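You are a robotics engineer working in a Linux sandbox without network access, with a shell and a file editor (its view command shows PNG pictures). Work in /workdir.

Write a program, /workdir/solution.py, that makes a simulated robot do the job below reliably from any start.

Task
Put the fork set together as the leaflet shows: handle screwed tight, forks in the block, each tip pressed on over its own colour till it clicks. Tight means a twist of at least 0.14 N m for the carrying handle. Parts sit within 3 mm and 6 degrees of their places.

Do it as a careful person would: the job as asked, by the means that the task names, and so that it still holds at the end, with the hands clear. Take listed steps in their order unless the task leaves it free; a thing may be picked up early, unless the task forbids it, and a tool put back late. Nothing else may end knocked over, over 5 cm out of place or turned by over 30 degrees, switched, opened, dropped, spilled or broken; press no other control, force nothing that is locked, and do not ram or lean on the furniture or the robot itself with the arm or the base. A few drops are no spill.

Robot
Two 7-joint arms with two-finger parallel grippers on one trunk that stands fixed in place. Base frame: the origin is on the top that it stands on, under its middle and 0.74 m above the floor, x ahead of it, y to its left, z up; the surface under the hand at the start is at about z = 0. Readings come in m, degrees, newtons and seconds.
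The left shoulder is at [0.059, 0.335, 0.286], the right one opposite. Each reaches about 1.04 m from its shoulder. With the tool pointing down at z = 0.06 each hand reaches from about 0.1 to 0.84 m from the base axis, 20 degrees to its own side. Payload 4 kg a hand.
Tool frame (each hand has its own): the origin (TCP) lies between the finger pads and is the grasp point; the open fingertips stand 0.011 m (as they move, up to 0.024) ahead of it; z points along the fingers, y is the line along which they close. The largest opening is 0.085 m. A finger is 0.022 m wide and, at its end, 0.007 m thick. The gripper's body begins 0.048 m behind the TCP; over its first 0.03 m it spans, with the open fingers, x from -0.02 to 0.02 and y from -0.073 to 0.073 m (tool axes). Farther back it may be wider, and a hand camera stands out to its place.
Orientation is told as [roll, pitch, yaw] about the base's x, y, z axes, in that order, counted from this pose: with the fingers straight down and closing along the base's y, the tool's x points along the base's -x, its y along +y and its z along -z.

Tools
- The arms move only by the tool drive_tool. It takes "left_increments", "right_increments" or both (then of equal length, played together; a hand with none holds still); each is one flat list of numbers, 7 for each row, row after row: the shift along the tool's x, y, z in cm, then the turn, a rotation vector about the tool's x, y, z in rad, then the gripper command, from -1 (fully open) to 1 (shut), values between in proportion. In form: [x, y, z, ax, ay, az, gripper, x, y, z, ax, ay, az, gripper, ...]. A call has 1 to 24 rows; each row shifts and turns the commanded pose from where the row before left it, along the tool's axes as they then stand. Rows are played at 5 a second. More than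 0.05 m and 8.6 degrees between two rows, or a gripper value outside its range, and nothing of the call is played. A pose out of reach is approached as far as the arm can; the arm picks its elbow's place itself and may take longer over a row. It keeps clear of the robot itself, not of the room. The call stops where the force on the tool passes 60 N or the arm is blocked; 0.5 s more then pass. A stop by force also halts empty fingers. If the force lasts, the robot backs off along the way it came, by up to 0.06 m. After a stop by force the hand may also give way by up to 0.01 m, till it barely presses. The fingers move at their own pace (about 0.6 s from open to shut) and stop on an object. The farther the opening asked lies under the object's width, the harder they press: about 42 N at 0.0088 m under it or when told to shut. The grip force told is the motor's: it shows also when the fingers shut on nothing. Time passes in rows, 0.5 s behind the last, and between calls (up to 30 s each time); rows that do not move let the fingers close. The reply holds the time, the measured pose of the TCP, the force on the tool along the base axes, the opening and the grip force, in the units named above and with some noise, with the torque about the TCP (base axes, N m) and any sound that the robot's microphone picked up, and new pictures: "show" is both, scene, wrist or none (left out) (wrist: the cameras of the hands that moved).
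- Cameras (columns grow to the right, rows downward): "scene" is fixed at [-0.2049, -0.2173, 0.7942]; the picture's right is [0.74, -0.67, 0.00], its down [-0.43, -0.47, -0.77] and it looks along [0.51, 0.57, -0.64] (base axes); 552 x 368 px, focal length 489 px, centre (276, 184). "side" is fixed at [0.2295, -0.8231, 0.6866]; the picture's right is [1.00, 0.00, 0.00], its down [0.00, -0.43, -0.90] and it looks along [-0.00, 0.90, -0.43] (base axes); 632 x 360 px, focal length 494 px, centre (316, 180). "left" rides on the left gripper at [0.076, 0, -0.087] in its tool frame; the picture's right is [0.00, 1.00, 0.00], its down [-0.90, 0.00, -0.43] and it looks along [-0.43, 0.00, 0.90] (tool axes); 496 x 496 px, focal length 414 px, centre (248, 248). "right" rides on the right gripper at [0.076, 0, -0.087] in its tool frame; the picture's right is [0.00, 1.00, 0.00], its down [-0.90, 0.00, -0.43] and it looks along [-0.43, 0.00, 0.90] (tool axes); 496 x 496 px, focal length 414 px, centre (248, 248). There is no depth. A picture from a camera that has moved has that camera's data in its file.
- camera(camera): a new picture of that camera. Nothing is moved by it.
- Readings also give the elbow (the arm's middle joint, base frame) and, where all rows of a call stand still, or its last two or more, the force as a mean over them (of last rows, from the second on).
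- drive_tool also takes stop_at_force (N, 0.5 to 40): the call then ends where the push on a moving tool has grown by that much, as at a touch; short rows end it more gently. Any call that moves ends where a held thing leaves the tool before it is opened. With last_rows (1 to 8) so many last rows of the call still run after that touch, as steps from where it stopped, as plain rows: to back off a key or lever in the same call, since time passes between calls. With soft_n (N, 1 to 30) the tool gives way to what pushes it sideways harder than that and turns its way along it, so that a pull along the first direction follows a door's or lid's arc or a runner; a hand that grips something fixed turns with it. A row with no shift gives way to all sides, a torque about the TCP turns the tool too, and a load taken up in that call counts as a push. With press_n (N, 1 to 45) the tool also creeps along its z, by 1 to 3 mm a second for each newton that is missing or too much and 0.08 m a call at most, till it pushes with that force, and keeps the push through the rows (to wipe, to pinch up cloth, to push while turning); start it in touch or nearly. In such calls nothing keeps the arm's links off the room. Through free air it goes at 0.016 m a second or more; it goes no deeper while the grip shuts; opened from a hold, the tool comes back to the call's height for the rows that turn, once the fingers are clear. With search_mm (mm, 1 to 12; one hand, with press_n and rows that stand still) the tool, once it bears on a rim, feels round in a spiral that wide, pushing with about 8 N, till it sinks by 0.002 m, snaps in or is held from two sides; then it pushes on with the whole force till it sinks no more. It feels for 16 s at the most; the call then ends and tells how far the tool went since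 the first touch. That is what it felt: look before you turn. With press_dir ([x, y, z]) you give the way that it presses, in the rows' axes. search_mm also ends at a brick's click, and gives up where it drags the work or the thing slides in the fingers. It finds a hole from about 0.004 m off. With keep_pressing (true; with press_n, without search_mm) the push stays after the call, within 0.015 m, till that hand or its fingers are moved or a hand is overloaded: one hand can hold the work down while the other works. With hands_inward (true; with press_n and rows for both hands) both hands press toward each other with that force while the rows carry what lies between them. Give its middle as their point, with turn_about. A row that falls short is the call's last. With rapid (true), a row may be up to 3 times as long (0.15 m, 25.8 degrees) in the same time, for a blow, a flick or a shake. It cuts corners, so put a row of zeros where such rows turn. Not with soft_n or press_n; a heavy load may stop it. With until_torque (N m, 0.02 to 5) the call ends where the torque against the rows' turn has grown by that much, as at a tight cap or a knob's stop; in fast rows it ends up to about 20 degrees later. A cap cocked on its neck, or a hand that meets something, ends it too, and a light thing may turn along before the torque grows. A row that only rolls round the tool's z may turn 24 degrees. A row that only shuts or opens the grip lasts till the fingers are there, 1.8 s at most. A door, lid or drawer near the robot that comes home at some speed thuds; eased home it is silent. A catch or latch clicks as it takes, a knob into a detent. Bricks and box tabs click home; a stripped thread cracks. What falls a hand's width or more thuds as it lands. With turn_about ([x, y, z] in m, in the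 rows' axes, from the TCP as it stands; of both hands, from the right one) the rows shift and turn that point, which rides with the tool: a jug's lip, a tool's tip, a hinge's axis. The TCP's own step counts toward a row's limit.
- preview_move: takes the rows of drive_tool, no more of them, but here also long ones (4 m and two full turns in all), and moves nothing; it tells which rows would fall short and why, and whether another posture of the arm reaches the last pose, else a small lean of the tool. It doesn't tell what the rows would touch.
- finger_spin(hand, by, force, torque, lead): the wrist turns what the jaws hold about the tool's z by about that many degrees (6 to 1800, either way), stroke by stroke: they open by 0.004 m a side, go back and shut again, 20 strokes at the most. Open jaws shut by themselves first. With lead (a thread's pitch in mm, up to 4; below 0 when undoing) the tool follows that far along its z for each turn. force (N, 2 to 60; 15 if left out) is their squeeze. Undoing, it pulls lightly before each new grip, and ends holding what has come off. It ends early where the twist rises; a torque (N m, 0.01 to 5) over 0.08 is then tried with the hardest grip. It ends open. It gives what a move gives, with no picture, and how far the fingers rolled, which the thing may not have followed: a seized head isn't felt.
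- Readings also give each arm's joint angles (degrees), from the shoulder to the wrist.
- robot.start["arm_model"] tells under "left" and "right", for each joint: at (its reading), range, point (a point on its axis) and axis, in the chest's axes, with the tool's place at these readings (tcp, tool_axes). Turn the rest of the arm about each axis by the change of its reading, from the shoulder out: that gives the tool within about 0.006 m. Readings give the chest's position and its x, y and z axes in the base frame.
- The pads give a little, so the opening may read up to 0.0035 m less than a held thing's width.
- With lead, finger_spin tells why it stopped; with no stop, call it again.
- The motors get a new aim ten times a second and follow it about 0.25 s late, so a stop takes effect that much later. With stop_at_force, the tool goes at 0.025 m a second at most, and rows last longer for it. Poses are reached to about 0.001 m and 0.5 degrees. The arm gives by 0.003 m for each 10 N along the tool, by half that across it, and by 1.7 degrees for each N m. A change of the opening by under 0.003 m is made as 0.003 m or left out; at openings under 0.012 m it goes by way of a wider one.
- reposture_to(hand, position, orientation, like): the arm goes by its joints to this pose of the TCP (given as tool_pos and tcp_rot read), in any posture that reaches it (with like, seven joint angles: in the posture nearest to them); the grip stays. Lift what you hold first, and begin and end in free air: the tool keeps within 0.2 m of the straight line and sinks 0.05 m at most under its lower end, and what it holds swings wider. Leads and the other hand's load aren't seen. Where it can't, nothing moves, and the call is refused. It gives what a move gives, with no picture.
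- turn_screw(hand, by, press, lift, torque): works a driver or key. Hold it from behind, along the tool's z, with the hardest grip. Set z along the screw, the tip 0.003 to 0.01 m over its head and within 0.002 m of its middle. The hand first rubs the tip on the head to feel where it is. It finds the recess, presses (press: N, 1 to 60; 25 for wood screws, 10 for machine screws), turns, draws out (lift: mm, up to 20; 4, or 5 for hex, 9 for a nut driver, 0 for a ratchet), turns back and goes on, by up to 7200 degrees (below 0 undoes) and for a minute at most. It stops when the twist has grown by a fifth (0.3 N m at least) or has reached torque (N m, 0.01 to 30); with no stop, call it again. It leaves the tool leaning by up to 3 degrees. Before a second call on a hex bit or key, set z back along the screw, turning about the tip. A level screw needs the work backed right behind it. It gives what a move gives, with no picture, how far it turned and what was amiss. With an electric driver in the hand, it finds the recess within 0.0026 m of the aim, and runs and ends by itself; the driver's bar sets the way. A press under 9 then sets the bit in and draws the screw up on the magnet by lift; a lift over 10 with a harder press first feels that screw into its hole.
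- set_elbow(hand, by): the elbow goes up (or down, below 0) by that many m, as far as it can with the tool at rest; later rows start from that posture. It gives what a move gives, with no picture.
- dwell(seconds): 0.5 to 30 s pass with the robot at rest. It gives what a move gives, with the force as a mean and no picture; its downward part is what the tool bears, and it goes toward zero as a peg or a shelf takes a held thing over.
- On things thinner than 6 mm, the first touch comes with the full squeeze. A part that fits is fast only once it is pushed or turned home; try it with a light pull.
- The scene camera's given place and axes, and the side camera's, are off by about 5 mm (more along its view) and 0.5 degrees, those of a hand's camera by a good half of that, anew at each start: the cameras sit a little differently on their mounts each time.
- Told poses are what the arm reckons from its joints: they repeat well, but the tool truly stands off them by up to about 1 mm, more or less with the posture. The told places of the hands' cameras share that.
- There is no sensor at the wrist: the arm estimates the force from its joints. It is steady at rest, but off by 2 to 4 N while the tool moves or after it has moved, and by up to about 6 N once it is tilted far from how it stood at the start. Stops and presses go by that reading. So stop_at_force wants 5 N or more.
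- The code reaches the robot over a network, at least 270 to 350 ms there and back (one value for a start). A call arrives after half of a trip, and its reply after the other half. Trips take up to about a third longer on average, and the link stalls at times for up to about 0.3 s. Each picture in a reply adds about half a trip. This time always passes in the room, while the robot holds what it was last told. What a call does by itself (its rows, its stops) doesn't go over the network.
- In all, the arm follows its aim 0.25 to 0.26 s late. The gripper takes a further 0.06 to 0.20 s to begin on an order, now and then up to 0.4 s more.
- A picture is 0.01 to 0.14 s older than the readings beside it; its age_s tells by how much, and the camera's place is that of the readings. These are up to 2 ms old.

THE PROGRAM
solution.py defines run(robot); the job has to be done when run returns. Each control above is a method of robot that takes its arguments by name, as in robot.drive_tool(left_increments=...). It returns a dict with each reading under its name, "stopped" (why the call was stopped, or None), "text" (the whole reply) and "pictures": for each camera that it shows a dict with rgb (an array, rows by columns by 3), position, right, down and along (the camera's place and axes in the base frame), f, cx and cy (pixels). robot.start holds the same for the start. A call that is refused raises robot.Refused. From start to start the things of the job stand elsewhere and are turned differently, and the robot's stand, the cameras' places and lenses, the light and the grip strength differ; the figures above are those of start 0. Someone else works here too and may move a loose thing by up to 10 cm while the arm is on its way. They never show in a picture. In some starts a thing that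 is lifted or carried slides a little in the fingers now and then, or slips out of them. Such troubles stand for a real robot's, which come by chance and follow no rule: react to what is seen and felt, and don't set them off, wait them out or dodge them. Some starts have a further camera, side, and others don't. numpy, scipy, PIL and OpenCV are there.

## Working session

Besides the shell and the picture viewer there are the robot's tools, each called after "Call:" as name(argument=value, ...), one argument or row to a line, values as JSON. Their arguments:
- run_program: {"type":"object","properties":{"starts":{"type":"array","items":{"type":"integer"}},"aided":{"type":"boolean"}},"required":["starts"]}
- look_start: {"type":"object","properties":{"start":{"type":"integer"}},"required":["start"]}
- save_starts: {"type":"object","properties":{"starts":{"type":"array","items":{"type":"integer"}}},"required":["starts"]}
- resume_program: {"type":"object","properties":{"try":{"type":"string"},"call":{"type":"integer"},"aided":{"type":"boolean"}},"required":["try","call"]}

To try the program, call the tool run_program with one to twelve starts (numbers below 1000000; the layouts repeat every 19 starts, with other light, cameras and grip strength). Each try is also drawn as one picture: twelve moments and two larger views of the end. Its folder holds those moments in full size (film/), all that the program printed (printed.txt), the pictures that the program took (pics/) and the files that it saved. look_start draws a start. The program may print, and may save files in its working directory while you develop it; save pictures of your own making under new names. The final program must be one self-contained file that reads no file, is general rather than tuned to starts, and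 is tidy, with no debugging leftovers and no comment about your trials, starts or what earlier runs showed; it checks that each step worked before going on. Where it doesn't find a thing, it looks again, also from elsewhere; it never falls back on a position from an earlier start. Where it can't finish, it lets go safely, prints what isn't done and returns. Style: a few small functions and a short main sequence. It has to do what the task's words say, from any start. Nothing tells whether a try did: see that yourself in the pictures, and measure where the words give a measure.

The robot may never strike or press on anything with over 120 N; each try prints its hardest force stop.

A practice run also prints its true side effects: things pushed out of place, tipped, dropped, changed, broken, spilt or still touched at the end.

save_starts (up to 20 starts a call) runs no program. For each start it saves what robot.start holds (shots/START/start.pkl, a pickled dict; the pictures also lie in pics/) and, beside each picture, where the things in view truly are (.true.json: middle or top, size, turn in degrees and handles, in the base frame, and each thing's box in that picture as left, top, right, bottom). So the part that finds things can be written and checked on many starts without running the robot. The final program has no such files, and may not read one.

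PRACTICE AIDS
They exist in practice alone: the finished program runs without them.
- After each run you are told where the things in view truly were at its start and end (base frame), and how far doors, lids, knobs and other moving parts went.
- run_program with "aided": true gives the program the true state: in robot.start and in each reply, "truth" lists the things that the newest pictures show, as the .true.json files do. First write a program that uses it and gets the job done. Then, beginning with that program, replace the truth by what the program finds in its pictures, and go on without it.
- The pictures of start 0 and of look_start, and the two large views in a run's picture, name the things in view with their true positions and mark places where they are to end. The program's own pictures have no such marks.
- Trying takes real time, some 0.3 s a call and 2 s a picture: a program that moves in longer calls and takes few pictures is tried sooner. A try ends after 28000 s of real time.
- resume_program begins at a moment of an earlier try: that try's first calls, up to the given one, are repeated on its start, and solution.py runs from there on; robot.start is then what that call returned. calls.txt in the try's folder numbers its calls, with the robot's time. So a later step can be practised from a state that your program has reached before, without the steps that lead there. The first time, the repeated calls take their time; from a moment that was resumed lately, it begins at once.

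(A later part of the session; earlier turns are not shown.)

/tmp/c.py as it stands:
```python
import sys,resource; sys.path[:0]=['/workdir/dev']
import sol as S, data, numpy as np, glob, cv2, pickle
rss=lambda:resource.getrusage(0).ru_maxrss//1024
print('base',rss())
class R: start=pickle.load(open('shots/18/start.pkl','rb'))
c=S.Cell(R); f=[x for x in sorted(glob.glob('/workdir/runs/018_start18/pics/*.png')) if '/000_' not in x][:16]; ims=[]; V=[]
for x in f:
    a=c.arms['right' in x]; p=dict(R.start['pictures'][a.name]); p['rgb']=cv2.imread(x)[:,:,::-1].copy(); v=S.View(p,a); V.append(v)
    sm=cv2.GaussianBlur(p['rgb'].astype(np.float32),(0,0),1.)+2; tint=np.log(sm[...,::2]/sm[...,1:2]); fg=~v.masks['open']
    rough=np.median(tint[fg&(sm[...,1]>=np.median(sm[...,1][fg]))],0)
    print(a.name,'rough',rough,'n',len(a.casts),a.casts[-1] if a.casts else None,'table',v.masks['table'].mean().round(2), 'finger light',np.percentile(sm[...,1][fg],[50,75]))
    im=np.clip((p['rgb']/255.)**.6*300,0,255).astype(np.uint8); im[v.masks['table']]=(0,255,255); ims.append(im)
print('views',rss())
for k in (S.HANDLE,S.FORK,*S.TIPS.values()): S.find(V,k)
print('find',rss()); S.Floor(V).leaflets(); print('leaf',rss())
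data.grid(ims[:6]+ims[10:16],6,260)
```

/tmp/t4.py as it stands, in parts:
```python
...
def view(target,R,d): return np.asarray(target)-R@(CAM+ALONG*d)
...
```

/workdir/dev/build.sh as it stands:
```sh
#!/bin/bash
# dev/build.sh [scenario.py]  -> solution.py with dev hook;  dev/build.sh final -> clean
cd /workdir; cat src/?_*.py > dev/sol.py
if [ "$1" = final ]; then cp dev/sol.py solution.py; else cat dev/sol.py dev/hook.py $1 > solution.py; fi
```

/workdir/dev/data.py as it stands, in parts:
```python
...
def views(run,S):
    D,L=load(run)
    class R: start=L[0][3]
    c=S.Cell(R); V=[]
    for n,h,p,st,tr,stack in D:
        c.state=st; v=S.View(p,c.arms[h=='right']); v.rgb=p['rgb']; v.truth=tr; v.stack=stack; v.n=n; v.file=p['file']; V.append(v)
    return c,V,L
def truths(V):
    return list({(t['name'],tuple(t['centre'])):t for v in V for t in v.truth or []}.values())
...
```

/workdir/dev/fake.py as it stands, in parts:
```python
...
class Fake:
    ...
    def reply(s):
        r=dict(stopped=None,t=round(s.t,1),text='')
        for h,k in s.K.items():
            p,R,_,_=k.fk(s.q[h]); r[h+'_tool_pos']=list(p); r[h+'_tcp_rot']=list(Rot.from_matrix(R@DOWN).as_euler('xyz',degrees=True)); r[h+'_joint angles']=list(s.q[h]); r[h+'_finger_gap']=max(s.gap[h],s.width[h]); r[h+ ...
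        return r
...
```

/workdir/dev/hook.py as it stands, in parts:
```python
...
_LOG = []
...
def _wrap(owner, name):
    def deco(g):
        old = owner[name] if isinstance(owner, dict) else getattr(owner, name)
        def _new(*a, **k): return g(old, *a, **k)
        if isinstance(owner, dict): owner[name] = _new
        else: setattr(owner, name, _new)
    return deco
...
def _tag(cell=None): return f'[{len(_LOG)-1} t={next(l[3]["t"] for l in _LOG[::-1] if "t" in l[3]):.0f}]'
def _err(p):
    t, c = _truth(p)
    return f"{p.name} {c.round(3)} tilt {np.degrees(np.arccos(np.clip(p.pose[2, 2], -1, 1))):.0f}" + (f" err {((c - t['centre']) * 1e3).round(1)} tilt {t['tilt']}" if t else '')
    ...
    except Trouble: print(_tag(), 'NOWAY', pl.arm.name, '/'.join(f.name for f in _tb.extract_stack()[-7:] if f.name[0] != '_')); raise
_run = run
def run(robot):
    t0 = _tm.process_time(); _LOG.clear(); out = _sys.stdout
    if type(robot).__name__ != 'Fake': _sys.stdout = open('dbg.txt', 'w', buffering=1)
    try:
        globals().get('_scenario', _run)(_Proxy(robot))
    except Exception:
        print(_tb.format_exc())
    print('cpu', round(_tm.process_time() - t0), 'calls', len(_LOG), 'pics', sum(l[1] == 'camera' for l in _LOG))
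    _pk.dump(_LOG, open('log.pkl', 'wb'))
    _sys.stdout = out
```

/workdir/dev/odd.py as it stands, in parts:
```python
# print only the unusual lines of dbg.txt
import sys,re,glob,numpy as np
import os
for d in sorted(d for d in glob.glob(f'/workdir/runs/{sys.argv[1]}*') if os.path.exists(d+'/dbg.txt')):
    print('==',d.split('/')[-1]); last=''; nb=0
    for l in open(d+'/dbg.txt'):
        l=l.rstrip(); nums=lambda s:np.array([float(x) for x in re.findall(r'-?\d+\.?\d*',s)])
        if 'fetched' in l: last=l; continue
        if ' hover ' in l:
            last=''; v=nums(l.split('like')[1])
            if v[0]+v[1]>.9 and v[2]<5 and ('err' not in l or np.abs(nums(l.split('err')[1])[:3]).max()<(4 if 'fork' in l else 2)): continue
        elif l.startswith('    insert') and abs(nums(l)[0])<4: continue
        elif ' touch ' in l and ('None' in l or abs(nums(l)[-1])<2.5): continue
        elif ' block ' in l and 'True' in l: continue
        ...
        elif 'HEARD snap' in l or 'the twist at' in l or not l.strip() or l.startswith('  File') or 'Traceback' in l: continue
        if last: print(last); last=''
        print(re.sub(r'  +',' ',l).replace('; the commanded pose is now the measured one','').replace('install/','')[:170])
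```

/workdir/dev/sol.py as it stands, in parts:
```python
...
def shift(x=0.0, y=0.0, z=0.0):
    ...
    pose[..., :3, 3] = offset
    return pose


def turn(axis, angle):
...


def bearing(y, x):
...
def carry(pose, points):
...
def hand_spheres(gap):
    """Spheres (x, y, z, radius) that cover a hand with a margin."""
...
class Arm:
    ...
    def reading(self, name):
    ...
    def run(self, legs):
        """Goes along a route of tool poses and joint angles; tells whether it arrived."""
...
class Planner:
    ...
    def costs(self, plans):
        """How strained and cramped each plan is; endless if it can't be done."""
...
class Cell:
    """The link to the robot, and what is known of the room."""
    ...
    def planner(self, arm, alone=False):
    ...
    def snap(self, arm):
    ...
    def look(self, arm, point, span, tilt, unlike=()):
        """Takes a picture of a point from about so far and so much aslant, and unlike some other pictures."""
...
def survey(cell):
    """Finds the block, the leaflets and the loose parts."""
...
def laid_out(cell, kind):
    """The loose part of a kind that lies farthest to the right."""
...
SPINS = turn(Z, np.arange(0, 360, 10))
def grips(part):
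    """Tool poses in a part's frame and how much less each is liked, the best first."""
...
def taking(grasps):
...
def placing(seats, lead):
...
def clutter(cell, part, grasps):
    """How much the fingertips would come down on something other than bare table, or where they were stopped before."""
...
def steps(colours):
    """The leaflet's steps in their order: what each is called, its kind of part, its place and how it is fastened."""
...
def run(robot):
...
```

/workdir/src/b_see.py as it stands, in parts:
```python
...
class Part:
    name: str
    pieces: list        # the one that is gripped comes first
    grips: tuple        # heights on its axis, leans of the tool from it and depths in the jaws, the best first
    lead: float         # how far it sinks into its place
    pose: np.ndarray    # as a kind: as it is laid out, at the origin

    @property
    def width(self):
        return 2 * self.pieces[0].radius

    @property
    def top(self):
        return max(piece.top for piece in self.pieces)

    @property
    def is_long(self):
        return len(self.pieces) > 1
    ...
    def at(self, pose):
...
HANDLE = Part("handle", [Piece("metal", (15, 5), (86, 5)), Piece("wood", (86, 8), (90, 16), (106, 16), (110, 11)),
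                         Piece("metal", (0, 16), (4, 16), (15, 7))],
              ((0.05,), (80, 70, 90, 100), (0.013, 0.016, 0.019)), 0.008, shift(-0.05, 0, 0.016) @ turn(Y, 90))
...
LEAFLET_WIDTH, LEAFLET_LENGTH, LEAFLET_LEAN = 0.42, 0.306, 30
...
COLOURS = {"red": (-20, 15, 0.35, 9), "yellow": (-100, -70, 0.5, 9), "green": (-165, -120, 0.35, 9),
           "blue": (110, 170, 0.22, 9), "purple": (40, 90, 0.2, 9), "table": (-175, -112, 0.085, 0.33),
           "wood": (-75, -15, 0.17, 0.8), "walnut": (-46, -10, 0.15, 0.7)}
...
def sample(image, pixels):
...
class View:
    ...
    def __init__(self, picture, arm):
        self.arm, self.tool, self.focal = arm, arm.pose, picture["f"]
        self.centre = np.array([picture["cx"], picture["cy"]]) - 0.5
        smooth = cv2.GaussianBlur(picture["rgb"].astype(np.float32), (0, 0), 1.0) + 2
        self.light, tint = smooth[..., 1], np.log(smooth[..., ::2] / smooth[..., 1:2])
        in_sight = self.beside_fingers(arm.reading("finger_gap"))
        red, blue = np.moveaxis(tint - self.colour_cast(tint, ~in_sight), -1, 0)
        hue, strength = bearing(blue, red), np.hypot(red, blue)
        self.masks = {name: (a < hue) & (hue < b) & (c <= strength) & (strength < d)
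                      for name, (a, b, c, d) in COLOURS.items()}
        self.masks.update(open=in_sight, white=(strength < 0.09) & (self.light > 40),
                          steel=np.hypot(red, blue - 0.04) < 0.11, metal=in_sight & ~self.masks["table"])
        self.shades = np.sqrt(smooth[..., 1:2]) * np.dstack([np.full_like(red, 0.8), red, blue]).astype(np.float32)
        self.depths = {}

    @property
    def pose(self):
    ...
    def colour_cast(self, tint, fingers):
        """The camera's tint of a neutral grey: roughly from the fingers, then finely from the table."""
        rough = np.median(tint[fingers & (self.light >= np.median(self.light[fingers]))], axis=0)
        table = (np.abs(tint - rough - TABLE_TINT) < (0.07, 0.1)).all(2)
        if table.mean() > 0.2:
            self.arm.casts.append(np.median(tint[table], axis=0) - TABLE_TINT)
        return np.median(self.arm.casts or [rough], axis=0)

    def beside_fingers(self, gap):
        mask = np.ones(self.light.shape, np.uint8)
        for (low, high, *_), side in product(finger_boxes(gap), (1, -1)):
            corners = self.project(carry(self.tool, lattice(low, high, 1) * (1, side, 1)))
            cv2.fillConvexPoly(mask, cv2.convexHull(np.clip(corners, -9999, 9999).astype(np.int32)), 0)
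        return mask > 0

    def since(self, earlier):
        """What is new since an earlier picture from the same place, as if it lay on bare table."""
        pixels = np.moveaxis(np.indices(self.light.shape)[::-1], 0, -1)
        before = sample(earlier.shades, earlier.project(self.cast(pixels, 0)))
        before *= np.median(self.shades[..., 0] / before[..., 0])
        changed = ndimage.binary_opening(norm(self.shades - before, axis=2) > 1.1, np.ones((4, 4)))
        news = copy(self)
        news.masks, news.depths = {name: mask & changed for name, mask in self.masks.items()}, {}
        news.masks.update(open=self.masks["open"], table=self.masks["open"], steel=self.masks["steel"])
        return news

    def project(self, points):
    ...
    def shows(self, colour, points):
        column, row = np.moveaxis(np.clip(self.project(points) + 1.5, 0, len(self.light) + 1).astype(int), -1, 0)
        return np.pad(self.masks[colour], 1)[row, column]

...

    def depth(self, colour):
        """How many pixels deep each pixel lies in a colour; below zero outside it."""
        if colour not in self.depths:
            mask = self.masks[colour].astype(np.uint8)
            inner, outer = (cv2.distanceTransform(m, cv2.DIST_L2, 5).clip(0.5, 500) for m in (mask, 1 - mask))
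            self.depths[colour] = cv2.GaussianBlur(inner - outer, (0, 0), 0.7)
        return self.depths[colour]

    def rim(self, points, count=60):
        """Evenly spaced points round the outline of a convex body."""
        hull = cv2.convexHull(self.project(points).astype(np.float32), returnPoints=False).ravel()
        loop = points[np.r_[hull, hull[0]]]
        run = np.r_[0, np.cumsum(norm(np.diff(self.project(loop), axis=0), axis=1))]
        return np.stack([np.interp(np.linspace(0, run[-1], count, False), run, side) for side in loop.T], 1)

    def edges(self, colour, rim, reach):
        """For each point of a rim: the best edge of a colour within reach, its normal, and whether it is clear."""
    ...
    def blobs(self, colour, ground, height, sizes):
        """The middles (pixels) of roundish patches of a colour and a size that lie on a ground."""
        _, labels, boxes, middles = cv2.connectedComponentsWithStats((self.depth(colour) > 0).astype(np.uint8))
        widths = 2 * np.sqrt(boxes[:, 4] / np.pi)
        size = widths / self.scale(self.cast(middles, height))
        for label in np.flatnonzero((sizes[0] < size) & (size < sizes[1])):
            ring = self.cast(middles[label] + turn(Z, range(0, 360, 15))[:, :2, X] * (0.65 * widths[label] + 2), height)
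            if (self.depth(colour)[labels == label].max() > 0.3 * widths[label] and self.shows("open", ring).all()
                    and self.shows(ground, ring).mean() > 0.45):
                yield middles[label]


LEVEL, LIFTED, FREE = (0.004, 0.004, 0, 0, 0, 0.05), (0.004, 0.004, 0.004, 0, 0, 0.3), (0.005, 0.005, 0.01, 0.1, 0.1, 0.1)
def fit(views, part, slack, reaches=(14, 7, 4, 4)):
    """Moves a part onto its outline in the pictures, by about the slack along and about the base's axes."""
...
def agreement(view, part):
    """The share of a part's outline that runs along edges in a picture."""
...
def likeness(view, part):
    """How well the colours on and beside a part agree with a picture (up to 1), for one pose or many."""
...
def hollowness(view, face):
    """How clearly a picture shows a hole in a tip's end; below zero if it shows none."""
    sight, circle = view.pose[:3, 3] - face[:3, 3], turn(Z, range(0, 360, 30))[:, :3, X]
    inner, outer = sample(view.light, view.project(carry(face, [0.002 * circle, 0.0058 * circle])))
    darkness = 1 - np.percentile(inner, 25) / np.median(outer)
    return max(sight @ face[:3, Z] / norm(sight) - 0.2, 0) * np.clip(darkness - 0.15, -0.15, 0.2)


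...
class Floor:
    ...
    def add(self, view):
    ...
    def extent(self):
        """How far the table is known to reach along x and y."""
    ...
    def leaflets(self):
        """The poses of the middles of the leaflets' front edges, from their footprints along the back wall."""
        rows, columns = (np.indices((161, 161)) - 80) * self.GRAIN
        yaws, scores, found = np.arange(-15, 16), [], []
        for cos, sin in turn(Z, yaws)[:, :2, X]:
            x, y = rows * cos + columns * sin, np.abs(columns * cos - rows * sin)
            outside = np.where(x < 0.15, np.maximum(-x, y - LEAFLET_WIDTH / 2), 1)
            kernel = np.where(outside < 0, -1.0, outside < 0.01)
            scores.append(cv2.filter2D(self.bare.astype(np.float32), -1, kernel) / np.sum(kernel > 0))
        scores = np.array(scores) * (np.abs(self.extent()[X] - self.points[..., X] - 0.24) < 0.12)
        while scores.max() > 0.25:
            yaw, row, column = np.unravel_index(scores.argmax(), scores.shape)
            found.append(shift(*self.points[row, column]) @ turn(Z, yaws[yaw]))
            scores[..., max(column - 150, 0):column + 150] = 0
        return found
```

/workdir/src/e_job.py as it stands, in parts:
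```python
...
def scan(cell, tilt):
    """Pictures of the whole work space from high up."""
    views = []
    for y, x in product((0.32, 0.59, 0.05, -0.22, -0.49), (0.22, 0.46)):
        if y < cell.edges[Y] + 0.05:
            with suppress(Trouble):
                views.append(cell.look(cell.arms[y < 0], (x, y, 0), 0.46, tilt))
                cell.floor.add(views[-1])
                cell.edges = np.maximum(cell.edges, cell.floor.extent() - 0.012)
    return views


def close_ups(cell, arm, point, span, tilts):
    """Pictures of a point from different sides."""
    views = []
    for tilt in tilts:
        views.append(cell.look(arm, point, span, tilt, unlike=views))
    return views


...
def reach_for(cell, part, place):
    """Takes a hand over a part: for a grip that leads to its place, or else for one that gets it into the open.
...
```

View /workdir/view/a.jpg

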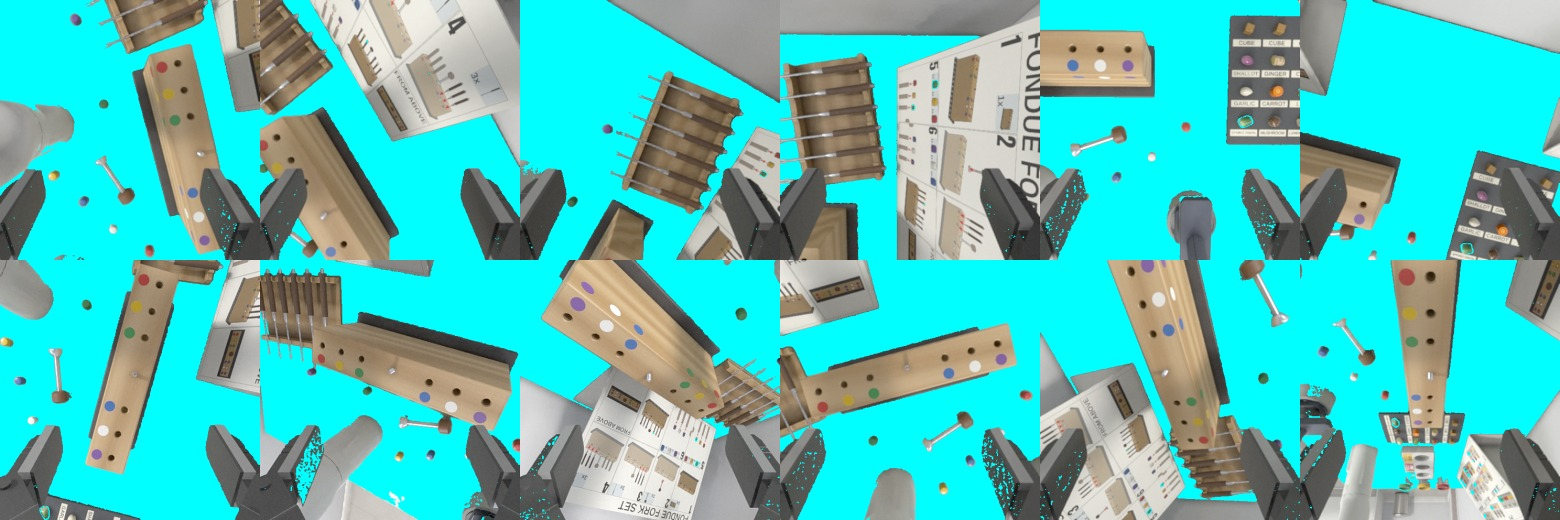

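```bash
cd /workdir; python - <<'E'
p='src/b_see.py'; s=open(p).read()
def rep(a,b,n=1):
    global s
    assert s.count(a)>=1,a
    s=s.replace(a,b)
old=s[s.index("        smooth = cv2.GaussianBlur(picture"):s.index("    @property\n    def pose(self):\n        return self.tool")]
rep(old,'''        smooth = cv2.GaussianBlur(picture["rgb"].astype(np.float32), (0, 0), 1.0) + 2
        light, tint, self.size = smooth[..., 1], np.log(smooth[..., ::2] / smooth[..., 1:2]), smooth.shape[:2]
        in_sight = self.beside_fingers(arm.reading("finger_gap"))
        red, blue = np.moveaxis(tint - self.colour_cast(tint, ~in_sight & (light >= np.median(light[~in_sight]))), -1, 0)
        hue, strength = bearing(blue, red), np.hypot(red, blue)
        self.masks = {name: (a < hue) & (hue < b) & (c <= strength) & (strength < d)
                      for name, (a, b, c, d) in COLOURS.items()}
        self.masks.update(open=in_sight, white=(strength < 0.09) & (light > 40),
                          steel=np.hypot(red, blue - 0.04) < 0.11, metal=in_sight & ~self.masks["table"])
        self.shades = np.float16(np.sqrt(smooth[..., 1:2]) * np.dstack([np.full_like(red, 0.8), red, blue]))

''')
rep("tint[fingers & (self.light >= np.median(self.light[fingers]))]","tint[fingers]")
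rep("self.light.shape","self.size")
rep("0, len(self.light) + 1)","0, self.size[0] + 1)")
rep("news.masks, news.depths = {name: mask & changed for name, mask in self.masks.items()}, {}","news.masks = {name: mask & changed for name, mask in self.masks.items()}")
old=s[s.index("    def depth(self, colour):"):s.index("    def rim(self")]
rep(old,'''    def depth(self, colour):
        """How many pixels deep each pixel lies in a colour; below zero outside it."""
        mask = self.masks[colour].astype(np.uint8)
        inner, outer = (cv2.distanceTransform(side, cv2.DIST_L2, 5).clip(0.5, 500) for side in (mask, 1 - mask))
        return cv2.GaussianBlur(inner - outer, (0, 0), 0.7)

''')
rep('''        _, labels, boxes, middles = cv2.connectedComponentsWithStats((self.depth(colour) > 0).astype(np.uint8))''','''        depth = self.depth(colour)
        _, labels, boxes, middles = cv2.connectedComponentsWithStats((depth > 0).astype(np.uint8))''')
rep("self.depth(colour)[labels == label]","depth[labels == label]")
rep("sample(view.light, view.project(carry(face, [0.002 * circle, 0.0058 * circle])))","sample(view.shades[..., 0], view.project(carry(face, [0.002 * circle, 0.0058 * circle]))) ** 2")
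old=s[s.index("        rows, columns = (np.indices((161"):]
rep(old,'''        rows, columns = (np.indices((161, 161)) - 80) * self.GRAIN
        strip = np.abs(self.extent()[X] - self.points[:, 0, X] - 0.24) < 0.12
        yaws, scores, found = np.arange(-15, 16), [], []
        for cos, sin in turn(Z, yaws)[:, :2, X]:
            x, y = rows * cos + columns * sin, np.abs(columns * cos - rows * sin)
            outside = np.where(x < 0.15, np.maximum(-x, y - LEAFLET_WIDTH / 2), 1)
            kernel = np.where(outside < 0, -1.0, outside < 0.01)
            scores.append(cv2.filter2D(self.bare.astype(np.float32), -1, kernel)[strip] / np.sum(kernel > 0))
        scores = np.array(scores)
        while scores.max(initial=0) > 0.25:
            yaw, row, column = np.unravel_index(scores.argmax(), scores.shape)
            found.append(shift(*self.points[strip][row, column]) @ turn(Z, yaws[yaw]))
            scores[..., max(column - 150, 0):column + 150] = 0
        return found
''')
open(p,'w').write(s)
p='dev/hook.py'; s=open(p).read()
rep("_run = run\n","""@_wrap(globals(), 'clear_hands')
def _clear(old, cell):
    _pk.dump(_LOG, open('log.pkl', 'wb')); old(cell)
_run = run
""")
rep("'calls', len(_LOG),","'MB', __import__('resource').getrusage(0).ru_maxrss // 1024, 'calls', len(_LOG),")
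open(p,'w').write(s)
p='dev/odd.py'; s=open(p).read()
rep("        if last: print(last); last=''","        if last and 'The fork set' not in l: print(last)\n        last=''")
open(p,'w').write(s)
E
grep -n "light\b" src/*.py; dev/build.sh; python /tmp/c.py | grep -v rough
cat > dev/replay.py <<'E'
# the cell as the survey of a logged run leaves it, on the kinematic stand-in
import sys; sys.path[:0]=['/workdir/dev']
import sol as S, data, fake, numpy as np
def cell(run,call=None):
    c,V,L=data.views(run,S); sv=[v for v in V if 'survey' in v.stack]
    scan,close=S.scan,S.close_ups
    def _scan(c,t):
        vs=[v for v in sv if 'scan' in v.stack]
        for v in vs: c.floor.add(v); c.edges=np.maximum(c.edges,c.floor.extent()-.012)
        return vs
    S.scan=_scan; S.close_ups=lambda c,a,*r:[v for v in sv if 'close_ups' in v.stack and v.arm is a]
    try: S.survey(c)
    finally: S.scan,S.close_ups=scan,close
    c.robot=r=fake.Fake(int(run.split('start')[1])%19); r.K={h:fake.Kin(L[0][3],h) for h in r.K}
    goto(c,L,call or sv[-1].n); return c,V,L
def goto(c,L,n):
    st=[l[3] for l in L if l[0]<=n and 'left_tool_pos' in l[3]][-1]
    for h in c.robot.q: c.robot.q[h]=np.array(st[h+'_joint angles'],float)
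    c.state=c.robot.reply()
NAMES={'handle':('carrying handle',.055),'fork':('dipping fork',-.0175),**{c+' tip':(c+' fork tip',.009) for c in S.TIPS}}
def missing(c,V):
    T=data.truths([v for v in V if 'survey' in v.stack]); names={n:k for k,(n,_) in NAMES.items()}
    hit=lambda t,p:p.name==names[t['name']] and S.norm(S.carry(p.pose,[(0,0,NAMES[p.name][1])])[0]-t['centre'])<.01
    T=[t for t in T if t['name'] in names]
    return [t for t in T if not any(hit(t,p) for p in c.loose)],[p for p in c.loose if not any(hit(t,p) for t in T)]
E
cat > /tmp/r.py <<'E'
import sys; sys.path[:0]=['/workdir/dev']
from replay import *
c,V,L=cell('018_start14',88); print(missing(c,V)); print(c.edges)
st=list(S.steps(c.colours)); c.fitted=[S.HANDLE.at(st[0][2])]; c.loose=[p for p in c.loose if p.name!='handle']
part=S.laid_out(c,S.FORK); c.loose.remove(part); print(part.middle)
for arm in c.arms:
    pl=c.planner(arm,alone=True); pl.hand=S.hand_spheres(part.width+S.SPARE)
    for cost,grip in S.grips(part)[:8]:
        g=part.pose@S.SPINS@grip; g=g[(g[:,2,2]<-.4)&(abs(g[:,2,1])<.55)]
        print(arm.name,round(cost,2),'take',pl.costs(S.taking(g)).round(1),'clut',S.clutter(c,part,g)[:1],'place',np.sort(pl.costs(S.placing(arm.block@st[1][2]@S.SPINS@grip,part.lead)))[:3].round(1))
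E
python /tmp/r.py
```

```text
src/b_see.py:93:        light, tint, self.size = smooth[..., 1], np.log(smooth[..., ::2] / smooth[..., 1:2]), smooth.shape[:2]
src/b_see.py:95:        red, blue = np.moveaxis(tint - self.colour_cast(tint, ~in_sight & (light >= np.median(light[~in_sight]))), -1, 0)
src/b_see.py:99:        self.masks.update(open=in_sight, white=(strength < 0.09) & (light > 40),
base 92
views 219
find 219
leaf 243
([{'name': 'dipping fork', 'centre': [0.359, 0.627, 0.03], 'size': [0.014, 0.014, 0.221], 'yaw': -91.0, 'tilt': 90, 'foot_top_z': [0.023, 0.037]}, {'name': 'dipping fork', 'centre': [0.359, 0.586, 0.03], 'size': [0.014, 0.014, 0.221], 'yaw': -91.0, 'tilt': 90, 'foot_top_z': [0.023, 0.037]}], [Part(name='fork', pieces=[<sol.Piece object at 0x7faba5179ba0>, <sol.Piece object at 0x7faba5179cd0>, <sol.Piece object at 0x7faba5b6a8d0>, <sol.Piece object at 0x7faba5b66be0>], grips=((0.05, 0.035, 0.02), (70, 60, 80, 90, 100), (0.01, 0.014, 0.019)), lead=0.128, pose=array([[ 0.   ,  0.149,  0.989,  0.403],
       [-0.   ,  0.989, -0.149,  0.569],
       [-1.   ,  0.   ,  0.   ,  0.03 ],
       [ 0.   ,  0.   ,  0.   ,  1.   ]]))])
[0.692 0.531]
[0.417 0.462 0.03 ]
left 0.0 take [inf inf inf inf 0.5 inf inf] clut [2.5] place [inf inf inf]
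left 0.0 take [inf inf inf inf inf inf inf] clut [0.5] place [inf inf inf]
left 0.17 take [inf inf inf inf inf inf inf] clut [2.5] place [inf inf inf]
left 0.17 take [inf inf inf inf inf inf inf] clut [0.5] place [inf inf inf]
left 0.17 take [inf inf inf inf 0.4 0.4 0.3] clut [2.5] place [inf inf inf]
left 0.17 take [inf inf 1.2 inf inf inf inf] clut [0.5] place [inf inf inf]
left 0.24 take [inf inf inf inf inf inf inf] clut [0.5] place [inf inf inf]
left 0.24 take [inf inf inf inf 0.5 inf inf] clut [2.5] place [inf inf inf]
right 0.0 take [inf inf inf inf inf inf inf] clut [2.5] place [inf inf inf]
right 0.0 take [inf inf inf inf inf inf inf] clut [0.5] place [inf inf inf]
right 0.17 take [inf inf inf inf inf inf inf] clut [2.5] place [inf inf inf]
right 0.17 take [inf inf inf inf inf inf inf] clut [0.5] place [inf inf inf]
right 0.17 take [inf inf inf inf inf inf inf] clut [2.5] place [inf inf inf]
right 0.17 take [inf inf inf inf inf inf inf] clut [0.5] place [inf inf inf]
right 0.24 take [inf inf inf inf inf inf inf] clut [0.5] place [inf inf inf]
right 0.24 take [inf inf inf inf inf inf inf] clut [2.5] place [inf inf inf]
```

```bash
cd /workdir; python - <<'E'
p='src/e_job.py'; s=open(p).read()
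old=s[s.index('    """Pictures of the whole work space'):s.index("def close_ups")]
s=s.replace(old,'''    """Pictures of the whole work space from high up, as far to the left as the table proves to reach."""
    views = []
    for y, x in product((0.28, 0.48, 0.68, 0.03, -0.23, -0.49), (0.22, 0.46)):
        with suppress(Trouble):
            views.append(cell.look(cell.arms[y < 0], (x, min(y, cell.edges[Y] - 0.05), 0), 0.46, tilt))
            cell.floor.add(views[-1])
            cell.edges = np.maximum(cell.edges, cell.floor.extent() - 0.012)
    return views


''')
open(p,'w').write(s)
E
cat > dev/s_hover.py <<'E'
def _scenario(robot):
    cell = Cell(robot); survey(cell)
    forks = [p for p in cell.loose if p.name == 'fork']; tips = [p for p in cell.loose if not p.is_long]
    for part in [*cell.loose[:1], *forks[::2], *tips]:
        try:
            rest = cell.loose; cell.loose = [p for p in rest if p is not part]
            place = next(s[2] for s in steps(cell.colours) if s[1].name == part.name)
            arm, *_ = reach_for(cell, part, place); view = cell.snap(arm); p = fit([view], part, LEVEL)
            _LOG[-1][3]['part'] = (part.name, part.pose)
            print(_tag(), 'hover', _err(p), f'like {likeness(view, p):.2f} ag {agreement(view, p):.2f} moved {norm(p.middle - part.middle) * 1e3:.1f}')
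        except Trouble as e: print(e)
        cell.loose = rest
E
dev/build.sh dev/s_hover.py
```

```text
(no output)
```

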